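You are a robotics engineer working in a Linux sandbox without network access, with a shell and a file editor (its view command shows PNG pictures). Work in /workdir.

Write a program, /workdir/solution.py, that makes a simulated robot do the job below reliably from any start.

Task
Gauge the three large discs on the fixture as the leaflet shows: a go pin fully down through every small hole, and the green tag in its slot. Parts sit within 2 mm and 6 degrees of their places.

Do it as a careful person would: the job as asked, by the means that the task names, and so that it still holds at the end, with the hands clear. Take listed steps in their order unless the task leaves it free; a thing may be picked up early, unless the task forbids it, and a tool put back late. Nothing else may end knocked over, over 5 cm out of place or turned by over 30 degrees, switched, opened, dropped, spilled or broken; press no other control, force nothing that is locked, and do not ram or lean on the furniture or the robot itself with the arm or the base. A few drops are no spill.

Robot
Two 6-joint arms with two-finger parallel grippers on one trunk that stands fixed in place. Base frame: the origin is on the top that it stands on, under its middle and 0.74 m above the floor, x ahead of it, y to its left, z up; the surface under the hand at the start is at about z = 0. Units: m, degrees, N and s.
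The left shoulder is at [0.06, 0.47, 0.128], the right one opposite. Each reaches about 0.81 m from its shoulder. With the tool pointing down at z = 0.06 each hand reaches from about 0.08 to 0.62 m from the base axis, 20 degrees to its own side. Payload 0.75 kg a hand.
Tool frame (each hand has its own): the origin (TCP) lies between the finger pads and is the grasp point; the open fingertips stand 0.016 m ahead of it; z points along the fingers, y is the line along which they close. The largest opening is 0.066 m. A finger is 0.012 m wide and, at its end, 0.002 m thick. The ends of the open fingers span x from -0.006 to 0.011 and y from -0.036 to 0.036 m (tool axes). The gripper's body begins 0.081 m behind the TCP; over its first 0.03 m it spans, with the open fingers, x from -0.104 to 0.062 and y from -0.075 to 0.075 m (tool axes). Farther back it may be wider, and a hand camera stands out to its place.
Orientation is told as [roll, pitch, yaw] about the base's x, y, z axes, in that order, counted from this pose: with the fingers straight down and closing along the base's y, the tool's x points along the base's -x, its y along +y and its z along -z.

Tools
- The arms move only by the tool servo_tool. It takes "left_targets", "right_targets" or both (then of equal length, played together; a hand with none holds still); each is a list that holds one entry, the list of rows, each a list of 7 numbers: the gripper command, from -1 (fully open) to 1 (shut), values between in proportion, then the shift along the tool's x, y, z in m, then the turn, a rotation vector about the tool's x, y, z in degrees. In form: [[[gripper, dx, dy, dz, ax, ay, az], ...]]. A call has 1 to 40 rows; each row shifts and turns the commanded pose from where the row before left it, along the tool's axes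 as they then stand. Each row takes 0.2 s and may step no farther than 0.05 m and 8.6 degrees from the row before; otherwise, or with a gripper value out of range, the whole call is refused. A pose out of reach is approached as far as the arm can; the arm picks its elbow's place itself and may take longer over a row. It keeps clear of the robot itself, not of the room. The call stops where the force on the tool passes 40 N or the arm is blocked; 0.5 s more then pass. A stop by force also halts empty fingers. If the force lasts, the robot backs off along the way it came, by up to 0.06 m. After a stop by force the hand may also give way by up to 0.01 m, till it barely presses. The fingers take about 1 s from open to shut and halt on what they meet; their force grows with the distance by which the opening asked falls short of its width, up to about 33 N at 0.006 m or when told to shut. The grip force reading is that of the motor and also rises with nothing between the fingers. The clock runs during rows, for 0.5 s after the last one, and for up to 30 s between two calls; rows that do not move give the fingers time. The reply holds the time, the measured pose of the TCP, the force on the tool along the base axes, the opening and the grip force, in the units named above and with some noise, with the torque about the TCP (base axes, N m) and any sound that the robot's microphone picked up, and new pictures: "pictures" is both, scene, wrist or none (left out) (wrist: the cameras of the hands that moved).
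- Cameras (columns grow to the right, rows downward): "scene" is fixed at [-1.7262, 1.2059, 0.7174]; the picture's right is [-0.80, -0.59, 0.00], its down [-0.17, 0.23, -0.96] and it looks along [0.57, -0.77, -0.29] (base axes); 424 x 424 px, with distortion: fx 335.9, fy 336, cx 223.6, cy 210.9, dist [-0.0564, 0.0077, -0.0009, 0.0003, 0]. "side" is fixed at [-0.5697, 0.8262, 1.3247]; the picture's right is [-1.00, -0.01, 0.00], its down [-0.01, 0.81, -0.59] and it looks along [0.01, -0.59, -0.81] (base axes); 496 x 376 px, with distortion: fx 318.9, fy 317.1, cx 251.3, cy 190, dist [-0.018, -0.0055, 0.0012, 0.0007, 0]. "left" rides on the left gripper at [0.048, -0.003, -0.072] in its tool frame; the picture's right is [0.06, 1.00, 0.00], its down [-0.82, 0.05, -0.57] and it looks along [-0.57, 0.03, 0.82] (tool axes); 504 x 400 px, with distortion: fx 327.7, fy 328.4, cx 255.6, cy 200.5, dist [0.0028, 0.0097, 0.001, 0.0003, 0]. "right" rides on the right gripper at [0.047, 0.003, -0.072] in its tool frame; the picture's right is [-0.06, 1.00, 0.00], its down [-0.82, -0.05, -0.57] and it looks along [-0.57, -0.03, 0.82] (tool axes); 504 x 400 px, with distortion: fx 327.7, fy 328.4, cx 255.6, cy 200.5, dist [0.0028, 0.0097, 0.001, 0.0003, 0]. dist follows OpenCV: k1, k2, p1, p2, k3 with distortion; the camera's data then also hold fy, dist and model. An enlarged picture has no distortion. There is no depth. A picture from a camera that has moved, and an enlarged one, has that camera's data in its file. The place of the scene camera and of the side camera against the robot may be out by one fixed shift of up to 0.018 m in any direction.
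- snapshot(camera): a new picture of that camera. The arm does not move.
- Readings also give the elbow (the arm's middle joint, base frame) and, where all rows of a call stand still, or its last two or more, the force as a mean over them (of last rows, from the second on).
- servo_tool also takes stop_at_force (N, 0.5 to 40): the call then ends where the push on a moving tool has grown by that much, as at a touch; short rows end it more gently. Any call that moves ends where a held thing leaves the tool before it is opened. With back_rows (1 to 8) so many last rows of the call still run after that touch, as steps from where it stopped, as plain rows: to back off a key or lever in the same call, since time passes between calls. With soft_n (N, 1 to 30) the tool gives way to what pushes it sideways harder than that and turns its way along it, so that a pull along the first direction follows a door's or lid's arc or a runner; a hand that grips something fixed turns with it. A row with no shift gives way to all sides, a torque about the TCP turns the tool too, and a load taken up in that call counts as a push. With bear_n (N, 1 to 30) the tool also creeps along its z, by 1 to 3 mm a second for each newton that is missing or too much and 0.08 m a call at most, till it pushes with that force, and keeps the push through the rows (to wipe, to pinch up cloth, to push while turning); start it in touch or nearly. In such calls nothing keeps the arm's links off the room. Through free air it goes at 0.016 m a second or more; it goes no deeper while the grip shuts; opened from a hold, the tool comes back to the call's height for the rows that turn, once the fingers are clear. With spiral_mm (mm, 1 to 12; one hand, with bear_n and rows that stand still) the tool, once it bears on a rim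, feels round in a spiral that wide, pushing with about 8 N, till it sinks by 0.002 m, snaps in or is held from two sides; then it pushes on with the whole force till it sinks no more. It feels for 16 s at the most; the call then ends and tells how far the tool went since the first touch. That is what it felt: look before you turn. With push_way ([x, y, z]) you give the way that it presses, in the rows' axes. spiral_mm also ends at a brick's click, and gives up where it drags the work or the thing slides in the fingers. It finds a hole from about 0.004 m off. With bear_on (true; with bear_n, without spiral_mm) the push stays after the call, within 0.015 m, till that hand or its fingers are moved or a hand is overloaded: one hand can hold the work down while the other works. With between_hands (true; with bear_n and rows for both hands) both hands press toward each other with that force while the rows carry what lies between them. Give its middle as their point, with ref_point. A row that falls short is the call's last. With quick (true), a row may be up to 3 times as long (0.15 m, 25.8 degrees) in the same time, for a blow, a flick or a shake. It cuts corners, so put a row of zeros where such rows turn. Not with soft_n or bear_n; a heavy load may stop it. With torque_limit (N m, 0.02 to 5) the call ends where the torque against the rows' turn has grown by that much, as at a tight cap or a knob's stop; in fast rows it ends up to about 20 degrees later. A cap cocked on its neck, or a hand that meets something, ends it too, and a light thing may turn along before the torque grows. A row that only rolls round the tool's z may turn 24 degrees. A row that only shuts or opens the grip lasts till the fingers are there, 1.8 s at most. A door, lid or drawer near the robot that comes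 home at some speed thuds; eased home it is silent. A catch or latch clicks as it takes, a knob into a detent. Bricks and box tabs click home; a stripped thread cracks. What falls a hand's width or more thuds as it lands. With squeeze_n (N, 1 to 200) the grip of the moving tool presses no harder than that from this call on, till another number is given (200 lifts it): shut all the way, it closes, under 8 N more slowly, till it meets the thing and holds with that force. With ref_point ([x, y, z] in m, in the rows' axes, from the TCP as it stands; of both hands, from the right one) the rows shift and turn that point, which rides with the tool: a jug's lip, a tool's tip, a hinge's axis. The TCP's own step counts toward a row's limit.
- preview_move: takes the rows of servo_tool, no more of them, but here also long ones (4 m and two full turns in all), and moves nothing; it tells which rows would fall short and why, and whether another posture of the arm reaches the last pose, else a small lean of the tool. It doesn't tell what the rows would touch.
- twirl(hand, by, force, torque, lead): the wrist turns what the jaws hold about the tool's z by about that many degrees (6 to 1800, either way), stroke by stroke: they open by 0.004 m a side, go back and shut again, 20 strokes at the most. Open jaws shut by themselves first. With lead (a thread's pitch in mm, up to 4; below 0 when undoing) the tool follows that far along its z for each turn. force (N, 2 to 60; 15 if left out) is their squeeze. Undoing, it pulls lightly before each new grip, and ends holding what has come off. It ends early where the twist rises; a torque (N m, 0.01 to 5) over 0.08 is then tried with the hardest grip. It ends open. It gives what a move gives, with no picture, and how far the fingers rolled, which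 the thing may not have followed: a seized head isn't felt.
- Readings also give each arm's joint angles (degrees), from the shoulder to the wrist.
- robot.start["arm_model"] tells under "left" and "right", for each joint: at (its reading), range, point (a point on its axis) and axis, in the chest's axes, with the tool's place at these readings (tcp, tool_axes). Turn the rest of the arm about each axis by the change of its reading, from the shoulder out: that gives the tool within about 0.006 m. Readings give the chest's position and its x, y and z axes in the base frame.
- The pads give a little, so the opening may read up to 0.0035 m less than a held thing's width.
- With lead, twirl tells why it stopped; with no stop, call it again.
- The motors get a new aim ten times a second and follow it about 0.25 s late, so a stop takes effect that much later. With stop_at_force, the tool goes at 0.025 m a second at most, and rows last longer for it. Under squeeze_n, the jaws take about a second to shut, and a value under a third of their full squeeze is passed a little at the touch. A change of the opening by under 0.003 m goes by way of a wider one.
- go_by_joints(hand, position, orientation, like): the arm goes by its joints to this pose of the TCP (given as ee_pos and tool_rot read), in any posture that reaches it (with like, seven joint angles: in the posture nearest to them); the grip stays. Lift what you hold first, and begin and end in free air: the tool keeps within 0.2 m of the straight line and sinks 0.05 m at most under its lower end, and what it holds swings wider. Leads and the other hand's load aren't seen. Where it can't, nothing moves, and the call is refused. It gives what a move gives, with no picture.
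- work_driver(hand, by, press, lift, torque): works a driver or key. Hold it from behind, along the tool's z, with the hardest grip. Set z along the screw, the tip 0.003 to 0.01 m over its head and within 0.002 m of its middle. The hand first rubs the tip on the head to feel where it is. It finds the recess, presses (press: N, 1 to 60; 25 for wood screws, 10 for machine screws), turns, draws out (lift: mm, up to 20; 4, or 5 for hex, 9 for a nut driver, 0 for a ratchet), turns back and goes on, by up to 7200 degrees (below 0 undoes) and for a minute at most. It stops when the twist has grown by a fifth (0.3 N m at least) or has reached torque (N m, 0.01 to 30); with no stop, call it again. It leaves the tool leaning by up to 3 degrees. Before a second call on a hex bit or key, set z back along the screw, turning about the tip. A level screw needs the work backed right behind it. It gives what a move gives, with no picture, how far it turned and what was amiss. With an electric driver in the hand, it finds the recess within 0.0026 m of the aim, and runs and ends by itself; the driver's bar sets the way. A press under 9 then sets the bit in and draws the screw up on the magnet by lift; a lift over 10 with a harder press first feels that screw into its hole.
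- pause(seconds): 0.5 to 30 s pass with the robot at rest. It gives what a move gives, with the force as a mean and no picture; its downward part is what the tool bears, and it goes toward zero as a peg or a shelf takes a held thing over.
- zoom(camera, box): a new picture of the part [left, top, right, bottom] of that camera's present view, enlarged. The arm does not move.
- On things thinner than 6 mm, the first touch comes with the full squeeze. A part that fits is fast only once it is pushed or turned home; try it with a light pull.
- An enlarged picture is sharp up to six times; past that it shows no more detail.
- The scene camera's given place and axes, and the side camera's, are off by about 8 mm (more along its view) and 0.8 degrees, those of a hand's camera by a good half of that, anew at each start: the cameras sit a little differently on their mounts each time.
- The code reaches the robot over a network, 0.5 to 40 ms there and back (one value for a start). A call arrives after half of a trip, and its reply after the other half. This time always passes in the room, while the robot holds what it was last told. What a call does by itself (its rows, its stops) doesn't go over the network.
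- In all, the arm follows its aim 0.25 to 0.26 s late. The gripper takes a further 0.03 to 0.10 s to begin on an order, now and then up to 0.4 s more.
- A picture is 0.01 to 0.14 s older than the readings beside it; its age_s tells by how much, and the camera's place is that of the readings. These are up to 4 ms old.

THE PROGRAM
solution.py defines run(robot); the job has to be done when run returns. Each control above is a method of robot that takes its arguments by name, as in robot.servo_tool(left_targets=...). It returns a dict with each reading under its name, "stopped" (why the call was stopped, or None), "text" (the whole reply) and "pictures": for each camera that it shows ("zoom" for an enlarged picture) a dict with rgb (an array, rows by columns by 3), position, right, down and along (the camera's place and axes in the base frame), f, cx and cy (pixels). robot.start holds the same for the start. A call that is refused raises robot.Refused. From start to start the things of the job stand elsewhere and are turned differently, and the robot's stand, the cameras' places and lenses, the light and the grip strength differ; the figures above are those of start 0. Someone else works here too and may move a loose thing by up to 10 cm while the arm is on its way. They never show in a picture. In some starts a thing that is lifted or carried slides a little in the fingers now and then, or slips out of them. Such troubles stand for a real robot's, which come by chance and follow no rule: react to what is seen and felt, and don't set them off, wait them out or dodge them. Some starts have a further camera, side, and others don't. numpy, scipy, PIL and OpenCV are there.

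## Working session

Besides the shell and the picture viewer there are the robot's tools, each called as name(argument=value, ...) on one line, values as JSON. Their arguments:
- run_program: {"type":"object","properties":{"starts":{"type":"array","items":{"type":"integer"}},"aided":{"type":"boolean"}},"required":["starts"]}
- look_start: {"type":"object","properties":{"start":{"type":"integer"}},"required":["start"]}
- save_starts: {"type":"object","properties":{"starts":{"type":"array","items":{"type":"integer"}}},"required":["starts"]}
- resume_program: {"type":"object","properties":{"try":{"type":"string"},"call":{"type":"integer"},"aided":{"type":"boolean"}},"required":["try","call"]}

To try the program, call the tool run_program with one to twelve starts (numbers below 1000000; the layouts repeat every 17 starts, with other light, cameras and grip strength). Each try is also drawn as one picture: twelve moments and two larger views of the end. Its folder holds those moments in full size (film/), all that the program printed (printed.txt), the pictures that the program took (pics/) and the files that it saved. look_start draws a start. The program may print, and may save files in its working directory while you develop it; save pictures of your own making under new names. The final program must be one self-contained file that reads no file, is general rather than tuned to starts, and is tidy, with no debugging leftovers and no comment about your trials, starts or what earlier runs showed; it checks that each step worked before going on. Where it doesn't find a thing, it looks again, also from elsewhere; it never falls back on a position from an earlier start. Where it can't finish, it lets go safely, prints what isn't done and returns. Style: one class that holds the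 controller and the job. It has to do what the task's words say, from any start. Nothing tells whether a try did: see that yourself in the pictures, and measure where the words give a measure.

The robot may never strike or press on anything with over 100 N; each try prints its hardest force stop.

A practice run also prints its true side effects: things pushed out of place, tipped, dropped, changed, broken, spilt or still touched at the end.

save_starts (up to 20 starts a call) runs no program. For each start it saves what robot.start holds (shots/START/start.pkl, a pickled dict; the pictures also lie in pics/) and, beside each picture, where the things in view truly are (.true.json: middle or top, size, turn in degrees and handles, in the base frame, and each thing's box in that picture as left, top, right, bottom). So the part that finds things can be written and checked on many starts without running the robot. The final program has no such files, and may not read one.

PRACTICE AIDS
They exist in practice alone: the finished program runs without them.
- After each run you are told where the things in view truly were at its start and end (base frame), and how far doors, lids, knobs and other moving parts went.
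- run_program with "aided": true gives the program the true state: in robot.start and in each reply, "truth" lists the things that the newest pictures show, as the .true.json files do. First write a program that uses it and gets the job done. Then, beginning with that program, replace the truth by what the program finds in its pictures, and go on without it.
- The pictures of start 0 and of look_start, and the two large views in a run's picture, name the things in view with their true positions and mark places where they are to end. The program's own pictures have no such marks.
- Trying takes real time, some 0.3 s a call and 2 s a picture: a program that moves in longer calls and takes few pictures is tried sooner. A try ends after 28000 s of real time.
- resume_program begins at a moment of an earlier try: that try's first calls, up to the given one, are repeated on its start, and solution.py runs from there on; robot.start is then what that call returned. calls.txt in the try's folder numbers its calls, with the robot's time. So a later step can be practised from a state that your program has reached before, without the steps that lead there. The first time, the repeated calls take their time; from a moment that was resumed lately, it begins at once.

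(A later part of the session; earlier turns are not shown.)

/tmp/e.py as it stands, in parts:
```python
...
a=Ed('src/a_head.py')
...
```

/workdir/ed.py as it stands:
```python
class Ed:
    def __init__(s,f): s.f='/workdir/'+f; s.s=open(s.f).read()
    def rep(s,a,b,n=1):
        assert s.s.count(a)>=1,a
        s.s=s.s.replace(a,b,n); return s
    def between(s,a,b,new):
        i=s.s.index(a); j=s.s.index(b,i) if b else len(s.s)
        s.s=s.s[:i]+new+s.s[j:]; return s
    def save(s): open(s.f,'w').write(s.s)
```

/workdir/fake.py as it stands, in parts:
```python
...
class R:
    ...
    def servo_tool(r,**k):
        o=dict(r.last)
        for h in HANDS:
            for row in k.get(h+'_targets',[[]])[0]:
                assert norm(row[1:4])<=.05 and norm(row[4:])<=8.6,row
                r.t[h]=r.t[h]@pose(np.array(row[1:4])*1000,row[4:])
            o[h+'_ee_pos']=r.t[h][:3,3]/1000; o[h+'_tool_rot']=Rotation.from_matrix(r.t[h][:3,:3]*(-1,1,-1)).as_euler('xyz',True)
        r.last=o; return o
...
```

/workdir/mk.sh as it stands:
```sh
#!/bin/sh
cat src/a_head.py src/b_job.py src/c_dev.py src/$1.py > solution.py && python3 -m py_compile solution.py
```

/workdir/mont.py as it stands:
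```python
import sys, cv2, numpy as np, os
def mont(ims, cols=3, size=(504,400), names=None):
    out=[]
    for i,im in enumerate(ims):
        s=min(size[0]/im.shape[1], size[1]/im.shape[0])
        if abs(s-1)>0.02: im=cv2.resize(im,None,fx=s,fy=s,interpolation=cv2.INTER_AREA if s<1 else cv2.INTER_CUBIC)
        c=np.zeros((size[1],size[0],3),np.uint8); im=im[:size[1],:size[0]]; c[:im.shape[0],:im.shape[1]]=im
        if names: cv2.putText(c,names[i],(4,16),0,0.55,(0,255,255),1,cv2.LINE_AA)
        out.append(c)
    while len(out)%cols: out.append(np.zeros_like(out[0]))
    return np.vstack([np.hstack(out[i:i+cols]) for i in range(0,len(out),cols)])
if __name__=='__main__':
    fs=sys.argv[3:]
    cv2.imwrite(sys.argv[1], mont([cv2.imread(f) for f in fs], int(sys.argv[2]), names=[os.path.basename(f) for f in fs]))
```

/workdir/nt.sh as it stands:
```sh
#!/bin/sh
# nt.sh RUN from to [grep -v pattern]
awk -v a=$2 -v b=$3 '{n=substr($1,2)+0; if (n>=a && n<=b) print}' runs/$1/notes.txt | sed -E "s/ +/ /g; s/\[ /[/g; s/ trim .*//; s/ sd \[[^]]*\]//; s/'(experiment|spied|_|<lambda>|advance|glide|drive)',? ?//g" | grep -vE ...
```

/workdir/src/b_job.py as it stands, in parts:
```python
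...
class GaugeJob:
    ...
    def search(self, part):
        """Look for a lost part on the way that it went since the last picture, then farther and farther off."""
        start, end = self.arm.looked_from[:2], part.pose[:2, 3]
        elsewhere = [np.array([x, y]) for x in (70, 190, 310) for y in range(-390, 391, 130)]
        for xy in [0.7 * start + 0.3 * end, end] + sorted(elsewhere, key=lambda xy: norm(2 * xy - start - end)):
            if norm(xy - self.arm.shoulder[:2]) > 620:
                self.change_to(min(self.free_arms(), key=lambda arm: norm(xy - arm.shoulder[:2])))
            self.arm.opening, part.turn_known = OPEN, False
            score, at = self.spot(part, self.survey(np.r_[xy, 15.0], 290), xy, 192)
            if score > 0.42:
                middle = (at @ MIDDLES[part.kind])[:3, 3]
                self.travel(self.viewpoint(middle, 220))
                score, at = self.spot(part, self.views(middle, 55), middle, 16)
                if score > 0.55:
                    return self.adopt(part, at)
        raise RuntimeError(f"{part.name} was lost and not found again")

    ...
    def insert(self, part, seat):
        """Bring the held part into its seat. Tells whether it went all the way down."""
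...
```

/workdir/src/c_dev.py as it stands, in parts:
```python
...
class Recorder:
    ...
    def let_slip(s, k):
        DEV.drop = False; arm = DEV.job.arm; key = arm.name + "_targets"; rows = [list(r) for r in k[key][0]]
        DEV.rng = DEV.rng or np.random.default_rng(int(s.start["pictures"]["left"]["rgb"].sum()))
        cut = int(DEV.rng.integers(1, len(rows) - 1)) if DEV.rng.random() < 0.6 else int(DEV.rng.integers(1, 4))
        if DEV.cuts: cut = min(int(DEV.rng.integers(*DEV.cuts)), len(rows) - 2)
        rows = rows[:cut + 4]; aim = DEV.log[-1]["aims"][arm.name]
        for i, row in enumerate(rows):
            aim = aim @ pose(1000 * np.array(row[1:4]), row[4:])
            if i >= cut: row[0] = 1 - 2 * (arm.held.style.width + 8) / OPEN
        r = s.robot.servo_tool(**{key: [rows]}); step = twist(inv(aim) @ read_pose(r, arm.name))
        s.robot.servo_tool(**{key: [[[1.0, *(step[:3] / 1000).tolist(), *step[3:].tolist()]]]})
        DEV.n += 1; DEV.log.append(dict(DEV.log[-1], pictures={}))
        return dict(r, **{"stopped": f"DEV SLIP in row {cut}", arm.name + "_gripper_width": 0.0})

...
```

View /workdir/my/a.png

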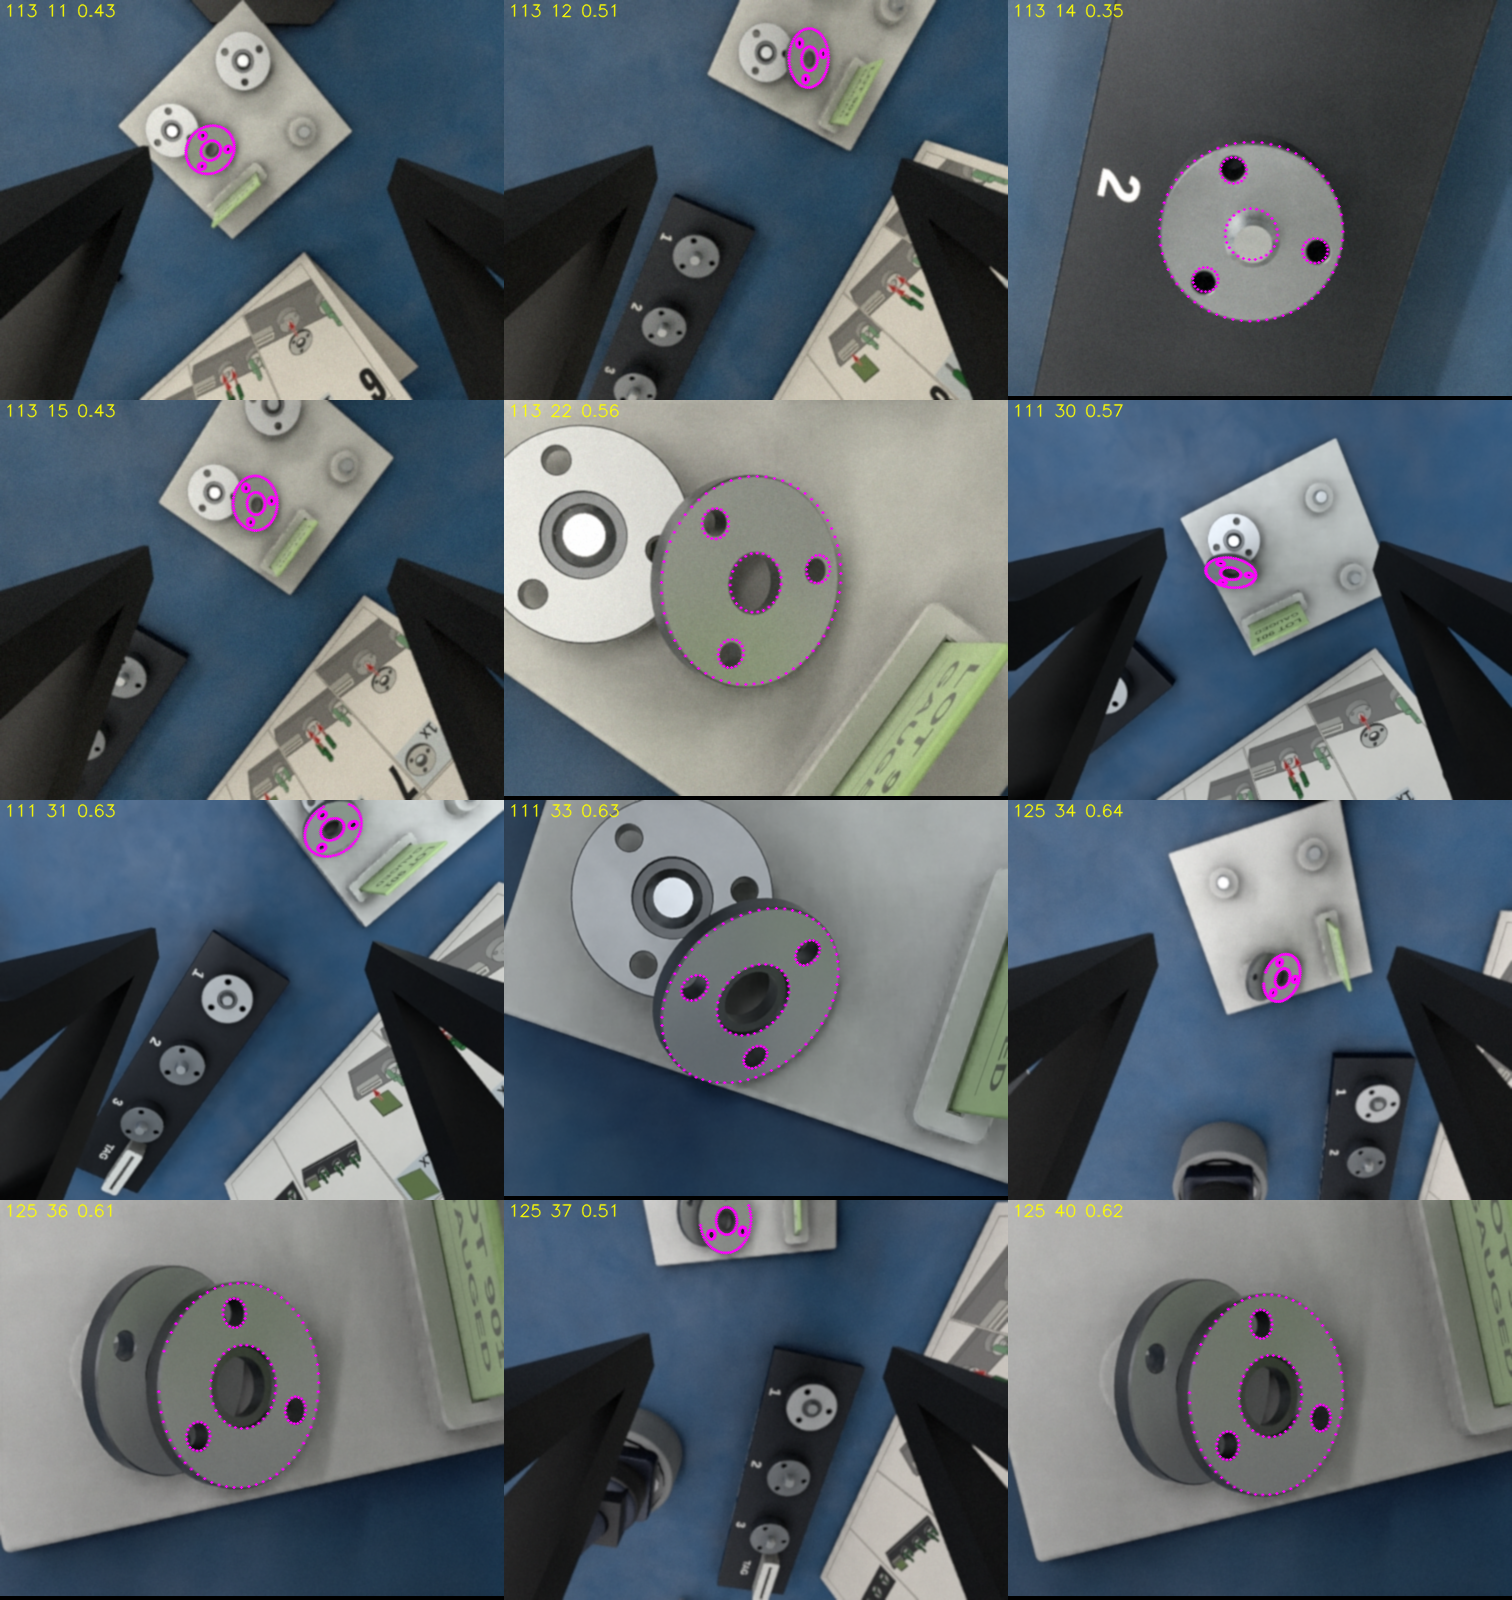

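```bash
cd /workdir && python3 - <<'EOF'
import glob,re,collections
out=collections.defaultdict(list)
for d in sorted(glob.glob('runs/0*')):
    if int(d.split('/')[1][:3])<17: continue
    try: N=open(d+'/notes.txt').read().splitlines()
    except: continue
    kind=None; prev=None
    for l in N:
        m=re.search(r'SEARCH (\w+)',l)
        if m: kind=m.group(1); prev=None
        m=re.search(r'p(\d+)\]\s+stray (\d+) ([\d.]+)',l)
        if m and int(m.group(2))>1:
            s=float(m.group(3))
            if prev is not None and prev>0.42: out[kind].append(s); prev=None
            else: prev=s
for k,v in out.items(): print(k,sorted(collections.Counter(round(x*25)/25 for x in v).items()))
EOF
```

```text
disc [(0.12, 1), (0.16, 1), (0.2, 2), (0.24, 9), (0.28, 5), (0.32, 5), (0.36, 1), (0.4, 2), (0.48, 11), (0.52, 13), (0.56, 8), (0.6, 6), (0.64, 12), (0.68, 8), (0.72, 32), (0.76, 28), (0.8, 6), (0.84, 4), (0.88, 2)]
pin [(0.64, 14), (0.68, 9), (0.72, 9), (0.76, 1)]
tag [(0.6, 2), (0.68, 1)]
```

```bash
cd /workdir && sed -i 's/if score > 0.42:/if score > 0.4:/; s/if score > 0.55:/if score > 0.48:/' src/b_job.py && grep -n "score [<>]" src/b_job.py && python3 - <<'EOF'
import sys; sys.path.insert(0,'/workdir')
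from ed import Ed
c=Ed('src/c_dev.py')
c.rep('''        s.robot.servo_tool(**{key: [[[1.0, *(step[:3] / 1000).tolist(), *step[3:].tolist()]]]})
''','''        s.robot.servo_tool(**{key: [[[1.0, *(step[:3] / 4000).tolist(), *(step[3:] / 4).tolist()]] * 4]})
''').save()
EOF
./mk.sh e8
```

```text
500:            if score > 0.4:
504:                if score > 0.48:
606:        if score < 0.42 or tilt(inv(before) @ at) > 30:
```

run_program(starts=[111,113,115,116,117,118,119,125], aided=true)

```text
start 111: the program ran to its end; ended at 442 s after 100 calls; force stops 0; side effects: none; picture: runs/025_start111/film.png
truly, at the start (base frame, m): gauged tag middle [0.307, 0.261, 0.041], turned -104.0 degrees; large flange disc middle [0.253, 0.355, 0.027], turned -52.0 degrees; go pin middle [0.196, -0.304, 0.03], turned -68.0 degrees; go pin middle [0.209, -0.337, 0.03], turned -68.0 degrees; go pin middle [0.223, -0.37, 0.03], turned -68.0 degrees; large flange disc middle [0.233, 0.277, 0.027], turned 11.0 degrees; go pin middle [0.229, -0.29, 0.03], turned -68.0 degrees; go pin middle [0.243, -0.323, 0.03], turned -68.0 degrees; go pin middle [0.256, -0.357, 0.03], turned -68.0 degrees; large flange disc middle [0.325, 0.337, 0.027], turned -96.0 degrees; go pin middle [0.262, -0.277, 0.03], turned -68.0 degrees; go pin middle [0.276, -0.31, 0.03], turned -68.0 degrees; go pin middle [0.289, -0.343, 0.03], turned -68.0 degrees; leaflet middle [0.489, 0.099, 0.133], turned -93.0 degrees; gauge fixture middle [0.258, -0.01, 0.02], turned -90.0 degrees; pin rack middle [0.243, -0.323, 0.009], turned -68.0 degrees
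truly, at the end (base frame, m): gauged tag middle [0.307, 0.261, 0.041], turned -104.0 degrees; large flange disc middle [0.253, 0.355, 0.027], turned -52.0 degrees; go pin middle [0.196, -0.304, 0.03], turned -68.0 degrees; go pin middle [0.209, -0.337, 0.03], turned -68.0 degrees; go pin middle [0.223, -0.37, 0.03], turned -68.0 degrees; large flange disc middle [0.233, 0.277, 0.027], turned 11.0 degrees; go pin middle [0.229, -0.29, 0.03], turned -68.0 degrees; go pin middle [0.243, -0.323, 0.03], turned -68.0 degrees; go pin middle [0.256, -0.357, 0.03], turned -68.0 degrees; large flange disc middle [0.304, 0.303, 0.032], turned -168.0 degrees; go pin middle [0.262, -0.277, 0.03], turned -68.0 degrees; go pin middle [0.276, -0.31, 0.03], turned -68.0 degrees; go pin middle [0.289, -0.343, 0.03], turned -68.0 degrees; pin rack middle [0.243, -0.323, 0.009], turned -68.0 degrees; disc stand middle [0.277, 0.307, 0.016], turned -104.0 degrees; gearbox cover middle [0.233, 0.635, 0.008], turned -86.0 degrees
Stopped: disc 1 was lost and not found again. Not done: disc 1, disc 2, disc 3.
tries [4, 0, 0]
calls 100 pictures 45 time 441.5

start 113: the program ran to its end; ended at 746 s after 306 calls; force stops 0; side effects: none; picture: runs/025_start113/film.png
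truly, at the start (base frame, m): gauged tag middle [0.217, 0.283, 0.041], turned -92.0 degrees; leaflet middle [0.404, 0.073, 0.133], turned -91.0 degrees; gauge fixture middle [0.158, -0.01, 0.02], turned -90.0 degrees; disc stand middle [0.178, 0.322, 0.016], turned -92.0 degrees; pin rack middle [0.062, -0.271, 0.009], turned -91.0 degrees
truly, at the end (base frame, m): gauged tag middle [0.217, 0.283, 0.041], turned -92.0 degrees; large flange disc middle [0.158, -0.06, 0.035], turned 0.0 degrees; disc stand middle [0.178, 0.322, 0.016], turned -92.0 degrees; pin rack middle [0.062, -0.271, 0.009], turned -91.0 degrees; leaflet middle [0.338, -0.176, 0.133], turned -78.0 degrees; ring gear middle [0.228, 0.78, 0.009], turned -98.0 degrees; ring gear middle [0.128, 0.78, 0.009], turned -84.0 degrees; gauge fixture middle [0.158, -0.01, 0.02], turned -90.0 degrees
Done: three discs, nine pins and the tag are seated.
tries [16, 6, 6]
calls 306 pictures 111 time 746.3

start 115: the program ran to its end; ended at 615 s after 314 calls; force stops 0; side effects: none; picture: runs/025_start115/film.png
truly, at the start (base frame, m): large flange disc middle [0.147, 0.287, 0.027], turned -32.0 degrees; go pin middle [0.246, -0.394, 0.03], turned -94.0 degrees; go pin middle [0.282, -0.397, 0.03], turned -94.0 degrees; large flange disc middle [0.222, 0.295, 0.027], turned -76.0 degrees; go pin middle [0.318, -0.399, 0.03], turned -94.0 degrees; thumb nut middle [0.328, 0.555, 0.008], turned -90.0 degrees; pin rack middle [0.285, -0.361, 0.009], turned -94.0 degrees; thumb nut middle [0.328, 0.62, 0.008], turned -90.0 degrees; gearbox cover middle [0.233, 0.585, 0.008], turned -86.0 degrees; ring gear middle [0.328, 0.73, 0.009], turned -98.0 degrees; disc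 stand middle [0.187, 0.251, 0.016], turned -84.0 degrees; ring gear middle [0.228, 0.73, 0.009], turned -84.0 degrees
truly, at the end (base frame, m): large flange disc middle [0.258, -0.03, 0.035], turned -1.0 degrees; go pin middle [0.251, -0.322, 0.03], turned -94.0 degrees; go pin middle [0.249, -0.358, 0.03], turned -94.0 degrees; go pin middle [0.246, -0.394, 0.03], turned -94.0 degrees; large flange disc middle [0.258, -0.11, 0.035], turned 0.0 degrees; go pin middle [0.287, -0.325, 0.03], turned -94.0 degrees; go pin middle [0.285, -0.361, 0.03], turned -94.0 degrees; go pin middle [0.282, -0.397, 0.03], turned -94.0 degrees; large flange disc middle [0.258, 0.05, 0.035], turned 119.0 degrees; go pin middle [0.323, -0.328, 0.03], turned -94.0 degrees; go pin middle [0.32, -0.364, 0.03], turned -94.0 degrees; go pin middle [0.318, -0.399, 0.03], turned -94.0 degrees; pin rack middle [0.285, -0.361, 0.009], turned -94.0 degrees; disc stand middle [0.186, 0.251, 0.016], turned -84.0 degrees; thumb nut middle [0.328, 0.555, 0.008], turned -90.0 degrees; gearbox cover middle [0.233, 0.585, 0.008], turned -86.0 degrees
Done: three discs, nine pins and the tag are seated.
tries [17, 6, 6]
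calls 314 pictures 96 time 615.4

start 116: the program ran to its end; ended at 394 s after 231 calls; force stops 0; side effects: none; picture: runs/025_start116/film.png
truly, at the start (base frame, m): gauged tag middle [0.256, 0.317, 0.041], turned -99.0 degrees; large flange disc middle [0.193, 0.405, 0.027], turned -47.0 degrees; go pin middle [0.225, -0.248, 0.03], turned -95.0 degrees; go pin middle [0.222, -0.284, 0.03], turned -95.0 degrees; large flange disc middle [0.181, 0.326, 0.027], turned 16.0 degrees; go pin middle [0.257, -0.287, 0.03], turned -95.0 degrees; large flange disc middle [0.268, 0.394, 0.027], turned -91.0 degrees; go pin middle [0.3, -0.219, 0.03], turned -95.0 degrees; go pin middle [0.297, -0.255, 0.03], turned -95.0 degrees; go pin middle [0.293, -0.29, 0.03], turned -95.0 degrees; leaflet middle [0.437, 0.062, 0.133], turned -88.0 degrees; pin rack middle [0.261, -0.251, 0.009], turned -95.0 degrees; gauge fixture middle [0.158, 0.04, 0.02], turned -90.0 degrees; disc stand middle [0.222, 0.36, 0.016], turned -99.0 degrees
truly, at the end (base frame, m): gauged tag middle [0.255, 0.317, 0.041], turned -99.0 degrees; large flange disc middle [0.158, 0.07, 0.035], turned 0.0 degrees; go pin middle [0.228, -0.212, 0.03], turned -95.0 degrees; go pin middle [0.225, -0.248, 0.03], turned -95.0 degrees; go pin middle [0.222, -0.284, 0.03], turned -95.0 degrees; large flange disc middle [0.158, -0.01, 0.035], turned 0.0 degrees; go pin middle [0.257, -0.287, 0.03], turned -95.0 degrees; large flange disc middle [0.158, 0.15, 0.035], turned -120.0 degrees; go pin middle [0.297, -0.255, 0.03], turned -95.0 degrees; go pin middle [0.293, -0.29, 0.03], turned -95.0 degrees; disc stand middle [0.222, 0.361, 0.016], turned -99.0 degrees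; pin rack middle [0.261, -0.251, 0.009], turned -95.0 degrees; gearbox cover middle [0.133, 0.685, 0.008], turned -86.0 degrees; gauge fixture middle [0.158, 0.04, 0.02], turned -90.0 degrees; leaflet middle [0.437, 0.062, 0.133], turned -88.0 degrees
Done: three discs, nine pins and the tag are seated.
tries [9, 6, 6]
calls 231 pictures 71 time 393.5

start 117: the program ran to its end; ended at 428 s after 248 calls; force stops 0; side effects: none; picture: runs/025_start117/film.png
truly, at the start (base frame, m): gauged tag middle [0.232, 0.272, 0.041], turned -86.0 degrees; large flange disc middle [0.151, 0.345, 0.027], turned -34.0 degrees; large flange disc middle [0.157, 0.265, 0.027], turned 29.0 degrees; large flange disc middle [0.226, 0.35, 0.027], turned -78.0 degrees; leaflet middle [0.461, -0.048, 0.133], turned -80.0 degrees; gauge fixture middle [0.258, -0.01, 0.02], turned -90.0 degrees; pin rack middle [0.152, -0.237, 0.009], turned -92.0 degrees; disc stand middle [0.189, 0.307, 0.016], turned -86.0 degrees
truly, at the end (base frame, m): gauged tag middle [0.233, 0.273, 0.041], turned -86.0 degrees; large flange disc middle [0.258, 0.02, 0.035], turned 0.0 degrees; go pin middle [0.115, -0.272, 0.03], turned -92.0 degrees; large flange disc middle [0.258, -0.06, 0.035], turned 0.0 degrees; go pin middle [0.152, -0.237, 0.03], turned -92.0 degrees; go pin middle [0.151, -0.273, 0.03], turned -92.0 degrees; large flange disc middle [0.258, 0.1, 0.035], turned -120.0 degrees; go pin middle [0.189, -0.202, 0.03], turned -92.0 degrees; go pin middle [0.188, -0.238, 0.03], turned -92.0 degrees; go pin middle [0.187, -0.274, 0.03], turned -92.0 degrees; disc stand middle [0.188, 0.309, 0.016], turned -86.0 degrees; pin rack middle [0.152, -0.237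, 0.009], turned -92.0 degrees; thumb nut middle [0.328, 0.605, 0.008], turned -90.0 degrees; gearbox cover middle [0.233, 0.635, 0.008], turned -86.0 degrees; thumb nut middle [0.328, 0.67, 0.008], turned -90.0 degrees; ring gear middle [0.228, 0.78, 0.009], turned -84.0 degrees
Done: three discs, nine pins and the tag are seated.
tries [9, 6, 6]
calls 248 pictures 72 time 428.5

start 118: the program ran to its end; ended at 421 s after 250 calls; force stops 0; side effects: none; picture: runs/025_start118/film.png
truly, at the start (base frame, m): gauged tag middle [0.111, 0.266, 0.041], turned -67.0 degrees; large flange disc middle [0.012, 0.309, 0.027], turned -15.0 degrees; large flange disc middle [0.043, 0.235, 0.027], turned 48.0 degrees; large flange disc middle [0.081, 0.338, 0.027], turned -59.0 degrees; leaflet middle [0.396, -0.018, 0.133], turned -99.0 degrees; gauge fixture middle [0.108, -0.01, 0.02], turned -90.0 degrees; pin rack middle [0.089, -0.273, 0.009], turned -116.0 degrees; disc stand middle [0.059, 0.285, 0.016], turned -67.0 degrees
truly, at the end (base frame, m): gauged tag middle [0.112, 0.265, 0.041], turned -68.0 degrees; large flange disc middle [0.354, 0.331, 0.003], turned 152.0 degrees; large flange disc middle [0.041, 0.239, 0.031], turned 46.0 degrees; large flange disc middle [0.108, 0.1, 0.035], turned -120.0 degrees; go pin middle [0.137, -0.257, 0.03], turned -116.0 degrees; pin rack middle [0.089, -0.273, 0.009], turned -116.0 degrees; thumb nut middle [0.178, 0.605, 0.008], turned -90.0 degrees; disc stand middle [0.06, 0.285, 0.016], turned -67.0 degrees; thumb nut middle [0.178, 0.67, 0.008], turned -90.0 degrees; gearbox cover middle [0.083, 0.635, 0.008], turned -86.0 degrees; ring gear middle [0.178, 0.78, 0.009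], turned -98.0 degrees; leaflet middle [0.396, -0.018, 0.133], turned -99.0 degrees; ring gear middle [0.078, 0.78, 0.009], turned -84.0 degrees
Stopped: disc 2 could not be seated. Not done: disc 2, disc 3.
tries [8, 30, 0]
calls 250 pictures 95 time 420.7

start 119: the program ran to its end; ended at 434 s after 249 calls; force stops 0; side effects: none; picture: runs/025_start119/film.png
truly, at the start (base frame, m): gauged tag middle [0.199, 0.208, 0.041], turned -102.0 degrees; large flange disc middle [0.142, 0.3, 0.027], turned -50.0 degrees; large flange disc middle [0.125, 0.221, 0.027], turned 13.0 degrees; large flange disc middle [0.215, 0.284, 0.027], turned -94.0 degrees; go pin middle [0.277, -0.339, 0.03], turned -124.0 degrees; gauge fixture middle [0.208, -0.06, 0.02], turned -90.0 degrees; leaflet middle [0.463, -0.185, 0.133], turned -92.0 degrees; pin rack middle [0.227, -0.349, 0.009], turned -124.0 degrees; disc stand middle [0.168, 0.253, 0.016], turned -102.0 degrees
truly, at the end (base frame, m): gauged tag middle [0.197, 0.208, 0.041], turned -102.0 degrees; large flange disc middle [0.208, -0.03, 0.035], turned -120.0 degrees; go pin middle [0.218, -0.299, 0.03], turned -124.0 degrees; go pin middle [0.197, -0.328, 0.03], turned -124.0 degrees; go pin middle [0.177, -0.358, 0.03], turned -124.0 degrees; large flange disc middle [0.208, -0.11, 0.035], turned -1.0 degrees; go pin middle [0.247, -0.319, 0.03], turned -124.0 degrees; go pin middle [0.227, -0.349, 0.03], turned -124.0 degrees; go pin middle [0.207, -0.378, 0.03], turned -124.0 degrees; large flange disc middle [0.208, 0.05, 0.035], turned 0.0 degrees; go pin middle [0.277, -0.339, 0.03], turned -124.0 degrees; go pin middle [0.257, -0.369, 0.03], turned -124.0 degrees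; go pin middle [0.236, -0.399, 0.03], turned -124.0 degrees; pin rack middle [0.227, -0.349, 0.009], turned -124.0 degrees; disc stand middle [0.167, 0.253, 0.016], turned -102.0 degrees; thumb nut middle [0.278, 0.555, 0.008], turned -90.0 degrees
Done: three discs, nine pins and the tag are seated.
tries [9, 6, 6]
calls 249 pictures 72 time 434.1

start 125: the program ran to its end; ended at 366 s after 209 calls; force stops 0; side effects: none; picture: runs/025_start125/film.png
truly, at the start (base frame, m): gauged tag middle [0.106, 0.255, 0.041], turned -72.0 degrees; large flange disc middle [0.011, 0.306, 0.027], turned -20.0 degrees; large flange disc middle [0.035, 0.23, 0.027], turned 43.0 degrees; large flange disc middle [0.083, 0.329, 0.027], turned -64.0 degrees; leaflet middle [0.347, 0.072, 0.133], turned -92.0 degrees; gauge fixture middle [0.158, -0.01, 0.02], turned -90.0 degrees; pin rack middle [0.12, -0.28, 0.009], turned -101.0 degrees; disc stand middle [0.057, 0.279, 0.016], turned -72.0 degrees
truly, at the end (base frame, m): gauged tag middle [0.106, 0.254, 0.041], turned -73.0 degrees; large flange disc middle [0.158, 0.02, 0.035], turned -1.0 degrees; large flange disc middle [0.158, -0.06, 0.035], turned 0.0 degrees; go pin middle [0.127, -0.245, 0.03], turned -101.0 degrees; go pin middle [0.12, -0.28, 0.03], turned -101.0 degrees; go pin middle [0.112, -0.315, 0.03], turned -101.0 degrees; large flange disc middle [0.158, 0.1, 0.035], turned -120.0 degrees; go pin middle [0.162, -0.252, 0.03], turned -101.0 degrees; go pin middle [0.155, -0.287, 0.03], turned -101.0 degrees; go pin middle [0.148, -0.323, 0.03], turned -101.0 degrees; pin rack middle [0.12, -0.28, 0.009], turned -101.0 degrees; thumb nut middle [0.228, 0.605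, 0.008], turned -90.0 degrees; disc stand middle [0.057, 0.278, 0.016], turned -73.0 degrees; gearbox cover middle [0.133, 0.635, 0.008], turned -86.0 degrees; leaflet middle [0.347, 0.072, 0.133], turned -92.0 degrees; ring gear middle [0.228, 0.78, 0.009], turned -98.0 degrees
Done: three discs, nine pins and the tag are seated.
tries [6, 6, 6]
calls 209 pictures 63 time 366.2
```

```bash
cd /workdir; W=170 ./nt.sh 025_start111 30 60 "see |settle True|MOUNT|FIND|PLAN right|SEARCH|from None" | head -14; echo; W=190 ./nt.sh 025_start118 100 300 "see |settle True|MOUNT|FIND|PLAN right|SEARCH|from None" | awk '/DEV SLIP/{f=1} f' | head -60
```

```text
[31 p10] STOPPED ['work', 'put', 'put', 'insert', 'travel', 'move', ] DEV SLIP in row 4
[32 p10] ease (0.0 -0.0 -6.0 F-1) (0.3 0.6 8.1 F-6)
[34 p11] stray 5876 0.33 [411.9 141.2 5.6] tilt 25 way 115
[36 p12] stray 5830 0.37 [252. 106.6 55.1] tilt 43 way 116
[38 p13] stray 6590 0.33 [410.5 148.3 11. ] tilt 15 way 116
[40 p14] stray 2848 0.33 [259.1 88.8 17.5] tilt 110 way -66
[42 p15] stray 3740 0.36 [443.9 303. 26.8] tilt 72 way 96
[44 p16] stray 6599 0.38 [449.6 -7.9 6.9] tilt 148 way -162
[46 p17] stray 3733 0.35 [292.9 304.7 41.6] tilt 44 way -103
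[48 p18] stray 3646 0.26 [251.5 6.6 18.6] tilt 113 way -61
[50 p19] stray 2338 0.4 [244. 103.3 47.8] tilt 109 way -57
[52 p20] stray 5332 0.32 [196.4 273.7 29.4] tilt 18 way 87
[54 p21] stray 2891 0.4 [31. -25. 11.4] tilt 69 way 159
[57 p23] stray 227 0.16 [43.7 -6.7 26.9] tilt 107 way 173

[101 p34] STOPPED ['work', 'put', 'put', 'insert', 'travel', 'move', ] DEV SLIP in row 4
[102 p34] ease (0.0 0.0 -6.0 F-1) (1.8 -1.3 2.3 F-6)
[104 p35] stray 3211 0.66 [20.7 259. 23.6] tilt 25 way -76
[107 p37] stray 314 0.6 [22.1 256.7 22.3] tilt 30 way 110
[107 p37] PLAN left disc cost 1.39 lean -20.0 heading -70.19 q [105. -18. 150. -9. 40. 41.] strain 0.11 gap 6.72
[107 p37] ===== disc 2 from stand t 211.9
[107 p37] PLAN left disc cost 1.39 lean -20.0 heading -70.19 q [105. -18. 150. -9. 40. 41.] strain 0.11 gap 6.72
[110 p39] stray 1 0.7 [22.3 256.6 23.1] tilt 30 way 110 moved [0.4 -0.4 0.6 -0.5 -0.3 -0.1]
[115 p41] stray 1 0.68 [22.1 257.1 23.6] tilt 32 way 109 moved [-0.1 0.2 0.7 -1.6 -0.2 0.1]
[121 p41] ease (-0.1 0.3 20.1 F1) (0.4 1.2 15.4 F5) (-0.3 0.0 11.2 F5) (-0.6 -1.0 6.9 F5) (-0.3 -0.2 2.6 F6) (-0.2 -0.7 -0.5 F4)
[122 p41] fingers 0 42.6 29.8
[124 p43] stray 1 0.59 [23. 257.5 23.1] tilt 31 way 108 moved [0.7 0.8 -0.4 0.7 0.4 0.6]
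[127 p43] ease (-0.1 -0.0 -13.0 F12) (0.2 0.1 -10.3 F-7) (0.3 0.7 -1.4 F-8) (-0.4 -0.2 1.6 F-8)
[127 p43] ===== disc 2 from left t 251.8
[130 p45] held disc 1 null 270 10 1.18 best 270 10 1.18 moved [0.2 0. -0.2 0.3 1.1 -1.3] foot [1.3 0. 10.5] w 42.6
[137 p47] held disc FAILED 55 null 40 242 5.11 best 40 242 5.11 moved [0.2 0. -0.2 0.3 1.1 -1.3] foot [1.3 0. 10.5] w 42.6
[138 p47] ease (-0.0 0.0 -6.0 F1) (-0.6 -0.4 1.2 F-6)
[138 p47] ===== disc 2 from left t 267.8
[141 p49] held disc FAILED 55 null 26 255 2.92 best 26 255 2.92 moved [0.2 0. -0.2 0.3 1.1 -1.3] foot [1.3 0. 10.5] w 42.6
[142 p49] ease (-0.0 0.0 -6.0 F-1) (-0.5 -0.8 2.6 F-4)
[142 p49] ===== disc 2 from left t 272.9
[145 p51] held disc FAILED 55 null 21 260 3.99 best 21 260 3.99 moved [0.2 0. -0.2 0.3 1.1 -1.3] foot [1.3 0. 10.5] w 42.6
[146 p51] ease (-0.0 0.0 -6.0 F-2) (0.3 0.8 0.5 F-6)
[146 p51] ===== disc 2 from left t 277.8
[149 p53] held disc FAILED 55 null 23 258 2.98 best 23 258 2.98 moved [0.2 0. -0.2 0.3 1.1 -1.3] foot [1.3 0. 10.5] w 42.6
[150 p53] ease (-0.0 0.0 -6.0 F2) (0.3 0.5 0.5 F-6)
[150 p53] ===== disc 2 from left t 282.9
[153 p55] held disc FAILED 55 null 22 259 2.92 best 22 259 2.92 moved [0.2 0. -0.2 0.3 1.1 -1.3] foot [1.3 0. 10.5] w 42.6
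[155 p55] ease (-0.0 0.0 -6.0 F0) (0.3 0.8 -1.1 F-6) (0.4 0.5 1.9 F-6)
[155 p55] ===== disc 2 from left t 288.2
[158 p57] held disc FAILED 55 null 16 265 5.15 best 16 265 5.15 moved [0.2 0. -0.2 0.3 1.1 -1.3] foot [1.3 0. 10.5] w 42.6
[159 p57] ease (-0.0 0.0 -6.0 F2) (-0.1 1.0 0.2 F-6)
[159 p57] ===== disc 2 from left t 293.2
[162 p59] held disc FAILED 55 null 33 248 1.99 best 33 248 1.99 moved [0.2 0. -0.2 0.3 1.1 -1.3] foot [1.3 0. 10.5] w 42.6
[163 p59] ease (-0.0 0.0 -6.0 F4) (0.1 0.2 -0.0 F-6)
[163 p59] ===== disc 2 from left t 298.6
[166 p61] held disc FAILED 55 null 23 258 3.11 best 23 258 3.11 moved [0.2 0. -0.2 0.3 1.1 -1.3] foot [1.3 0. 10.5] w 42.6
[167 p61] ease (-0.0 0.0 -6.0 F3) (0.3 -1.3 1.9 F-6)
[167 p61] ===== disc 2 from left t 303.7
[170 p63] held disc FAILED 55 null 23 258 2.88 best 23 258 2.88 moved [0.2 0. -0.2 0.3 1.1 -1.3] foot [1.3 0. 10.5] w 42.6
[171 p63] ease (-0.0 0.0 -6.0 F3) (0.1 1.3 -0.3 F-7)
[171 p63] ===== disc 2 from left t 308.9
[174 p65] held disc FAILED 55 null 30 251 2.6 best 30 251 2.6 moved [0.2 0. -0.2 0.3 1.1 -1.3] foot [1.3 0. 10.5] w 42.6
[175 p65] ease (-0.0 0.0 -6.0 F4) (-0.4 0.3 1.2 F-6)
[175 p65] ===== disc 2 from left t 313.9
[178 p67] held disc FAILED 55 null 29 251 3.81 best 29 251 3.81 moved [0.2 0. -0.2 0.3 1.1 -1.3] foot [1.3 0. 10.5] w 42.6
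[179 p67] ease (-0.0 0.0 -6.0 F2) (-0.4 0.3 -0.3 F-6)
[179 p67] ===== disc 2 from left t 319.2
[182 p69] held disc FAILED 55 null 22 259 3.52 best 22 259 3.52 moved [0.2 0. -0.2 0.3 1.1 -1.3] foot [1.3 0. 10.5] w 42.6
[183 p69] ease (-0.0 0.0 -6.0 F3) (0.3 -0.1 0.8 F-8)
[183 p69] ===== disc 2 from left t 324.1
[186 p71] held disc FAILED 55 null 23 258 2.53 best 23 258 2.53 moved [0.2 0. -0.2 0.3 1.1 -1.3] foot [1.3 0. 10.5] w 42.6
[187 p71] ease (-0.0 0.0 -6.0 F2) (1.0 -0.8 0.6 F-6)
[187 p71] ===== disc 2 from left t 329.1
[190 p73] held disc FAILED 55 null 25 256 3.05 best 25 256 3.05 moved [0.2 0. -0.2 0.3 1.1 -1.3] foot [1.3 0. 10.5] w 42.6
[191 p73] ease (-0.0 0.0 -6.0 F2) (1.4 -0.4 1.4 F-6)
[191 p73] ===== disc 2 from left t 334.4
[194 p75] held disc FAILED 55 null 26 254 3.19 best 26 254 3.19 moved [0.2 0. -0.2 0.3 1.1 -1.3] foot [1.3 0. 10.5] w 42.6
[196 p75] ease (-0.0 0.0 -6.0 F3) (0.4 0.4 -1.1 F-8) (0.5 -0.3 2.3 F-6)
[196 p75] ===== disc 2 from left t 340.5
```

```bash
cd /workdir && W=230 ./nt.sh 025_start118 127 138; python3 show.py 025_start111 3 1 11 12 17 && cp my/a.png my/b1.png && python3 show.py 025_start118 3 1 44 46 48 && python3 -c "
import cv2,numpy as np
cv2.imwrite('my/a.png',np.vstack([cv2.imread('my/'+f+'.png') for f in ('b1','a')]))"
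```

```text
[127 p43] ease (-0.1 -0.0 -13.0 F12) (0.2 0.1 -10.3 F-7) (0.3 0.7 -1.4 F-8) (-0.4 -0.2 1.6 F-8)
[127 p43] ===== disc 2 from left t 251.8
[130 p45] held disc 1 null 270 10 1.18 best 270 10 1.18 moved [0.2 0. -0.2 0.3 1.1 -1.3] foot [1.3 0. 10.5] w 42.6
[130 p45] see left fixture 303 0.99 innov [-1. 0.5 -0.5 0.2 -0.1 -0. ] at [98.6 -13.4 -0.9]
[135 p45] settle True 4 from [-2.9 -1. -4.6] to [1.2 1.6 -2. ] [0.5 -0.2 -0.1]
[137 p47] held disc FAILED 55 null 40 242 5.11 best 40 242 5.11 moved [0.2 0. -0.2 0.3 1.1 -1.3] foot [1.3 0. 10.5] w 42.6
[138 p47] ease (-0.0 0.0 -6.0 F1) (-0.6 -0.4 1.2 F-6)
[138 p47] ===== disc 2 from left t 267.8
```

View /workdir/my/a.png

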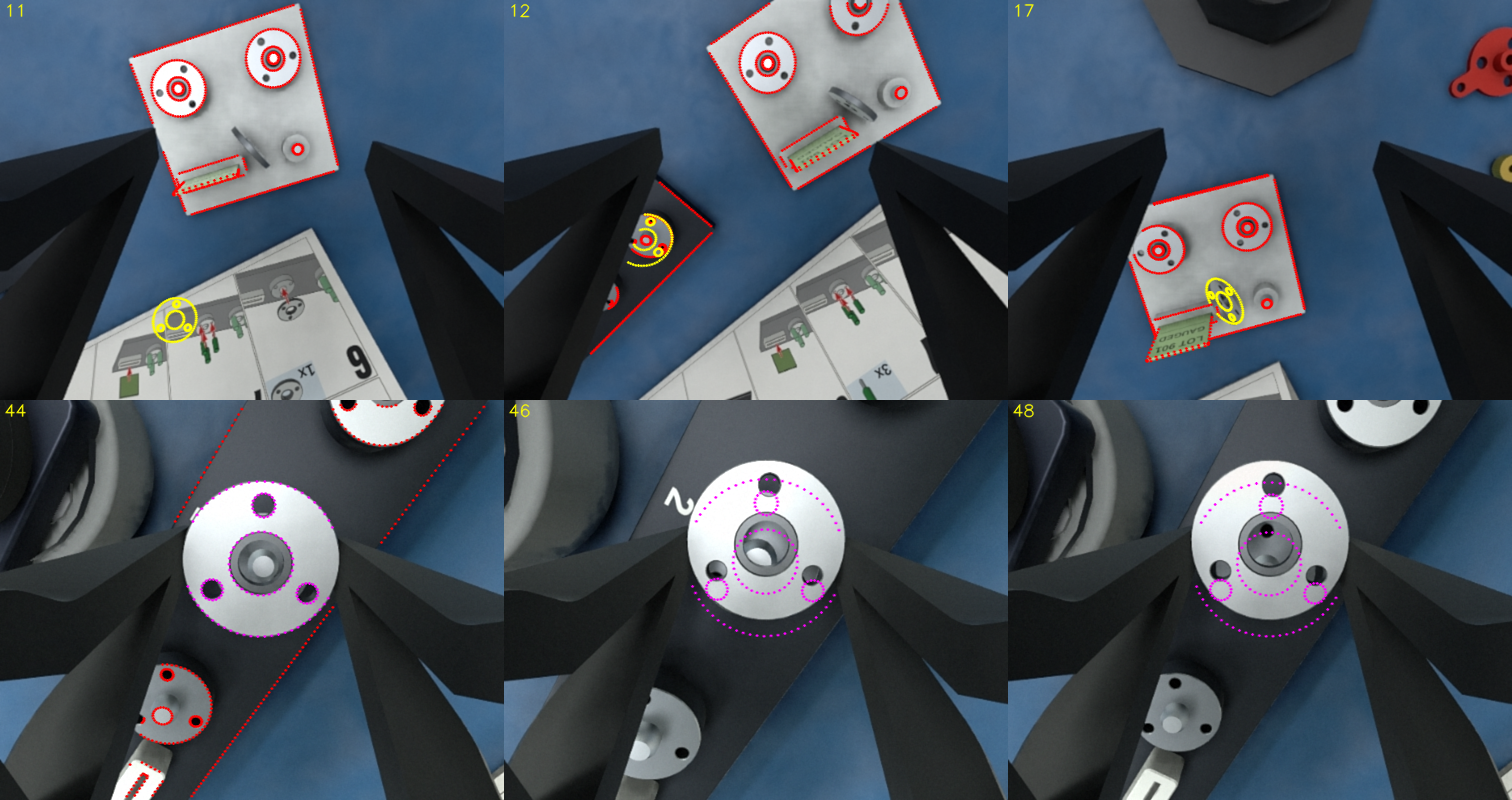

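```bash
cd /workdir && grep -h "held" runs/01[5-9]*/notes.txt runs/02*/notes.txt /dev/null | grep -v FAILED | sed -E 's/ +/ /g; s/\[ /[/g' | python3 -c "
import sys,re,numpy as np
for l in sys.stdin:
    m=re.search(r'moved \[([^]]*)\]',l)
    if not m: continue
    v=np.array(m.group(1).split(),float)
    if 'SLID' in l or abs(v[[0,2]]).max()>1.6: print(l.strip()[:150])
" | head -60; grep -c "held.*FAILED" runs/01[5-9]*/notes.txt runs/02*/notes.txt | grep -v ":0"
```

```text
[86 p23] held tag SLID 55 null 67 5 6.74 best 70 3 2.91 moved [-0.1 0. 1.2 -0. -0.1 -0. ] foot [6.2 0. 46.6] w 1.3
[111 p21] held tag SLID 55 null 35 16 2.19 best 56 11 0.7 moved [-0. 0. 0. -0. -4.4 0. ] foot [4.8 0. 46.3] w 1.3
[135 p29] held pin SLID 55 null 86 6 5.26 best 88 6 1.02 moved [0.4 -0. 1.5 0. 2.4 -0. ] foot [10.4 -0. 42.9] w 10.6
[205 p43] held pin SLID 55 null 89 13 3.69 best 91 11 2.05 moved [0.3 0. 1.1 0. 4. -0. ] foot [13.1 -0. 43.3] w 10.6
[29 p12] held disc SLID 55 null 41 232 2.05 best 275 6 76.56 moved [-5.8 0. 1.5 -0.2 0.7 0.5] foot [-2. 0.1 12.2] w 42.6
[535 p128] held pin SLID 55 null 86 20 7.01 best 94 10 2.77 moved [-0.2 0.1 0.2 -0. 0. 0. ] foot [14.5 0.1 41.7] w 10.5
[383 p85] held disc SLID 55 null 258 23 15.74 best 258 23 6.82 moved [1.3 -0. 1.5 -0.1 -0.4 -1.1] foot [3.6 -0. 13.1] w 42.9
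[54 p21] held disc 55 null 258 18 14.99 best 258 18 14.99 moved [-1.8 0.2 -0.5 -0.3 0. -2.5] foot [1.4 0.2 10.1] w 42.7
[57 p23] held disc SLID 55 null 258 18 14.87 best 260 16 13.51 moved [-1.7 0.2 -0.6 -0.2 0. -2.4] foot [1.5 0.2 10. ] w 42.7
[384 p103] held pin SLID 55 null 119 15 10.71 best 123 12 5.78 moved [1. 0.1 -0.6 -0.2 -4.7 0.2] foot [30.9 0.3 36.5] w 10.4
[296 p91] held pin SLID 55 null 79 50 3.23 best 127 3 24.08 moved [-2.5 0. 3.4 -0.3 34. 0.4] foot [35.9 0.4 24.5] w 10.4
[288 p71] held pin SLID 55 null 81 18 8.39 best 82 17 0.51 moved [0.7 0. 1.8 -0. 0.2 0. ] foot [14.3 0. 40.5] w 10.4
[32 p12] held disc 55 null 264 16 17.97 best 264 16 17.97 moved [-1.9 -0. 0.8 0.3 0.9 0.3] foot [0.8 -0.1 12.1] w 43.0
[37 p14] held disc 55 null 262 18 17.89 best 262 18 17.89 moved [-1.9 -0. 0.8 0.3 0.8 0.2] foot [0.8 -0. 12.1] w 43.0
[75 p23] held pin SLID 55 null 67 22 6.05 best 80 11 0.15 moved [0.6 -0. 3.2 -0. 0.9 0. ] foot [10.5 0. 44.7] w 10.7
[271 p63] held pin SLID 55 null 82 13 6.15 best 84 12 0.87 moved [0.3 -0. 1.9 0.1 -0.3 -0. ] foot [11.6 -0.1 44.5] w 10.7
[73 p23] held pin SLID 55 null 97 18 3.86 best 104 15 3.39 moved [-0.7 0. 0.9 -0. 5.1 0. ] foot [23.3 0. 38.2] w 10.6
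[292 p71] held pin SLID 55 null 85 16 11.34 best 86 16 1.52 moved [0.6 -0. 2.1 0.3 -0.2 -0.1] foot [15.4 -0.2 41.1] w 10.6
[176 p48] held disc SLID 55 null 270 4 3.31 best 272 2 1.42 moved [0.3 0. -0.9 0.4 -0.5 -0.7] foot [1.9 -0. 11.3] w 43.0
[111 p29] held pin SLID 55 null 56 58 3.99 best 126 6 5.25 moved [3.7 -0.1 6.3 0.5 3.6 -0.3] foot [25.1 -0.4 42.7] w 10.5
[478 p113] held tag SLID 55 null 45 18 7.83 best 54 14 3.87 moved [-1.1 0. -0.1 -0. 6.3 0. ] foot [7.2 0. 46.6] w 1.3
[536 p127] held tag SLID 55 null 59 10 4.66 best 62 5 2.07 moved [1.1 0. 3.1 -0. -1.3 0. ] foot [7.4 0. 49.8] w 1.3
[331 p82] held disc SLID 55 null 53 226 6.26 best 258 25 14.14 moved [2.8 0. 4.2 -0.4 -0.4 -0.6] foot [5.2 0. 14.9] w 42.9
[190 p48] held disc SLID 55 null 251 20 3.52 best 253 17 1.5 moved [0.4 -0. -0.9 0.7 -0.6 -0.5] foot [2.4 -0. 10.7] w 42.9
[199 p61] held disc SLID 55 null 88 196 9.61 best 263 15 2.3 moved [-1.1 0. -0.7 -0.1 12. -0.8] foot [4.3 0. 15. ] w 43.2
[153 p54] held disc SLID 55 null 241 40 91.16 best 257 23 2.85 moved [1.3 0.2 -2.8 2.3 14.2 0.4] foot [2.7 -0. 9.9] w 42.9
[233 p77] held disc SLID 55 null 261 14 61.62 best 263 12 28.92 moved [1.2 -0.9 -2.7 -10. 2.5 3. ] foot [4.2 0.4 12.5] w 42.9
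[283 p107] held disc SLID 55 null 260 27 17.0 best 258 29 6.05 moved [1.3 -0.1 1.7 -0.3 0.1 -0.9] foot [4.8 -0. 18.1] w 42.8
[227 p73] held disc SLID 55 null 44 241 7.06 best 277 11 12.22 moved [2.3 -0.2 2.4 -0.3 -0.4 -1. ] foot [5.2 0. 18.8] w 42.8
[82 p29] held disc SLID 55 null 33 237 5.1 best 215 64 79.82 moved [6.2 0.1 2.2 0.1 -0.9 -2.7] foot [9.8 0. 13.1] w 42.5
[147 p50] held disc SLID 55 null 102 174 20.92 best 263 16 48.21 moved [-4.3 0.1 0.5 -0.3 1.1 -0.9] foot [-0.8 0.1 9.2] w 42.7
[207 p67] held disc 55 null 270 16 23.03 best 270 16 23.03 moved [2.3 -0. 0.4 0.3 -0.9 -1.8] foot [5.1 -0. 16.2] w 42.8
[214 p69] held disc 55 null 268 18 23.97 best 268 18 23.97 moved [2.3 0. 0.5 0.4 -1.3 -1.8] foot [5. -0. 16.3] w 42.8
[162 p51] held disc SLID 55 null 262 21 5.51 best 265 18 2.74 moved [-0.2 0.3 -0.4 0.6 3.3 1.3] foot [1.4 -0. 15.6] w 42.9
[192 p61] held disc SLID 55 null 252 30 32.96 best 256 26 10.21 moved [-0.4 -0.1 -0.4 -0.2 8.6 -0.3] foot [4. -0. 16.4] w 42.9
runs/024_start123/notes.txt:1
runs/025_start116/notes.txt:2
runs/025_start118/notes.txt:25
```

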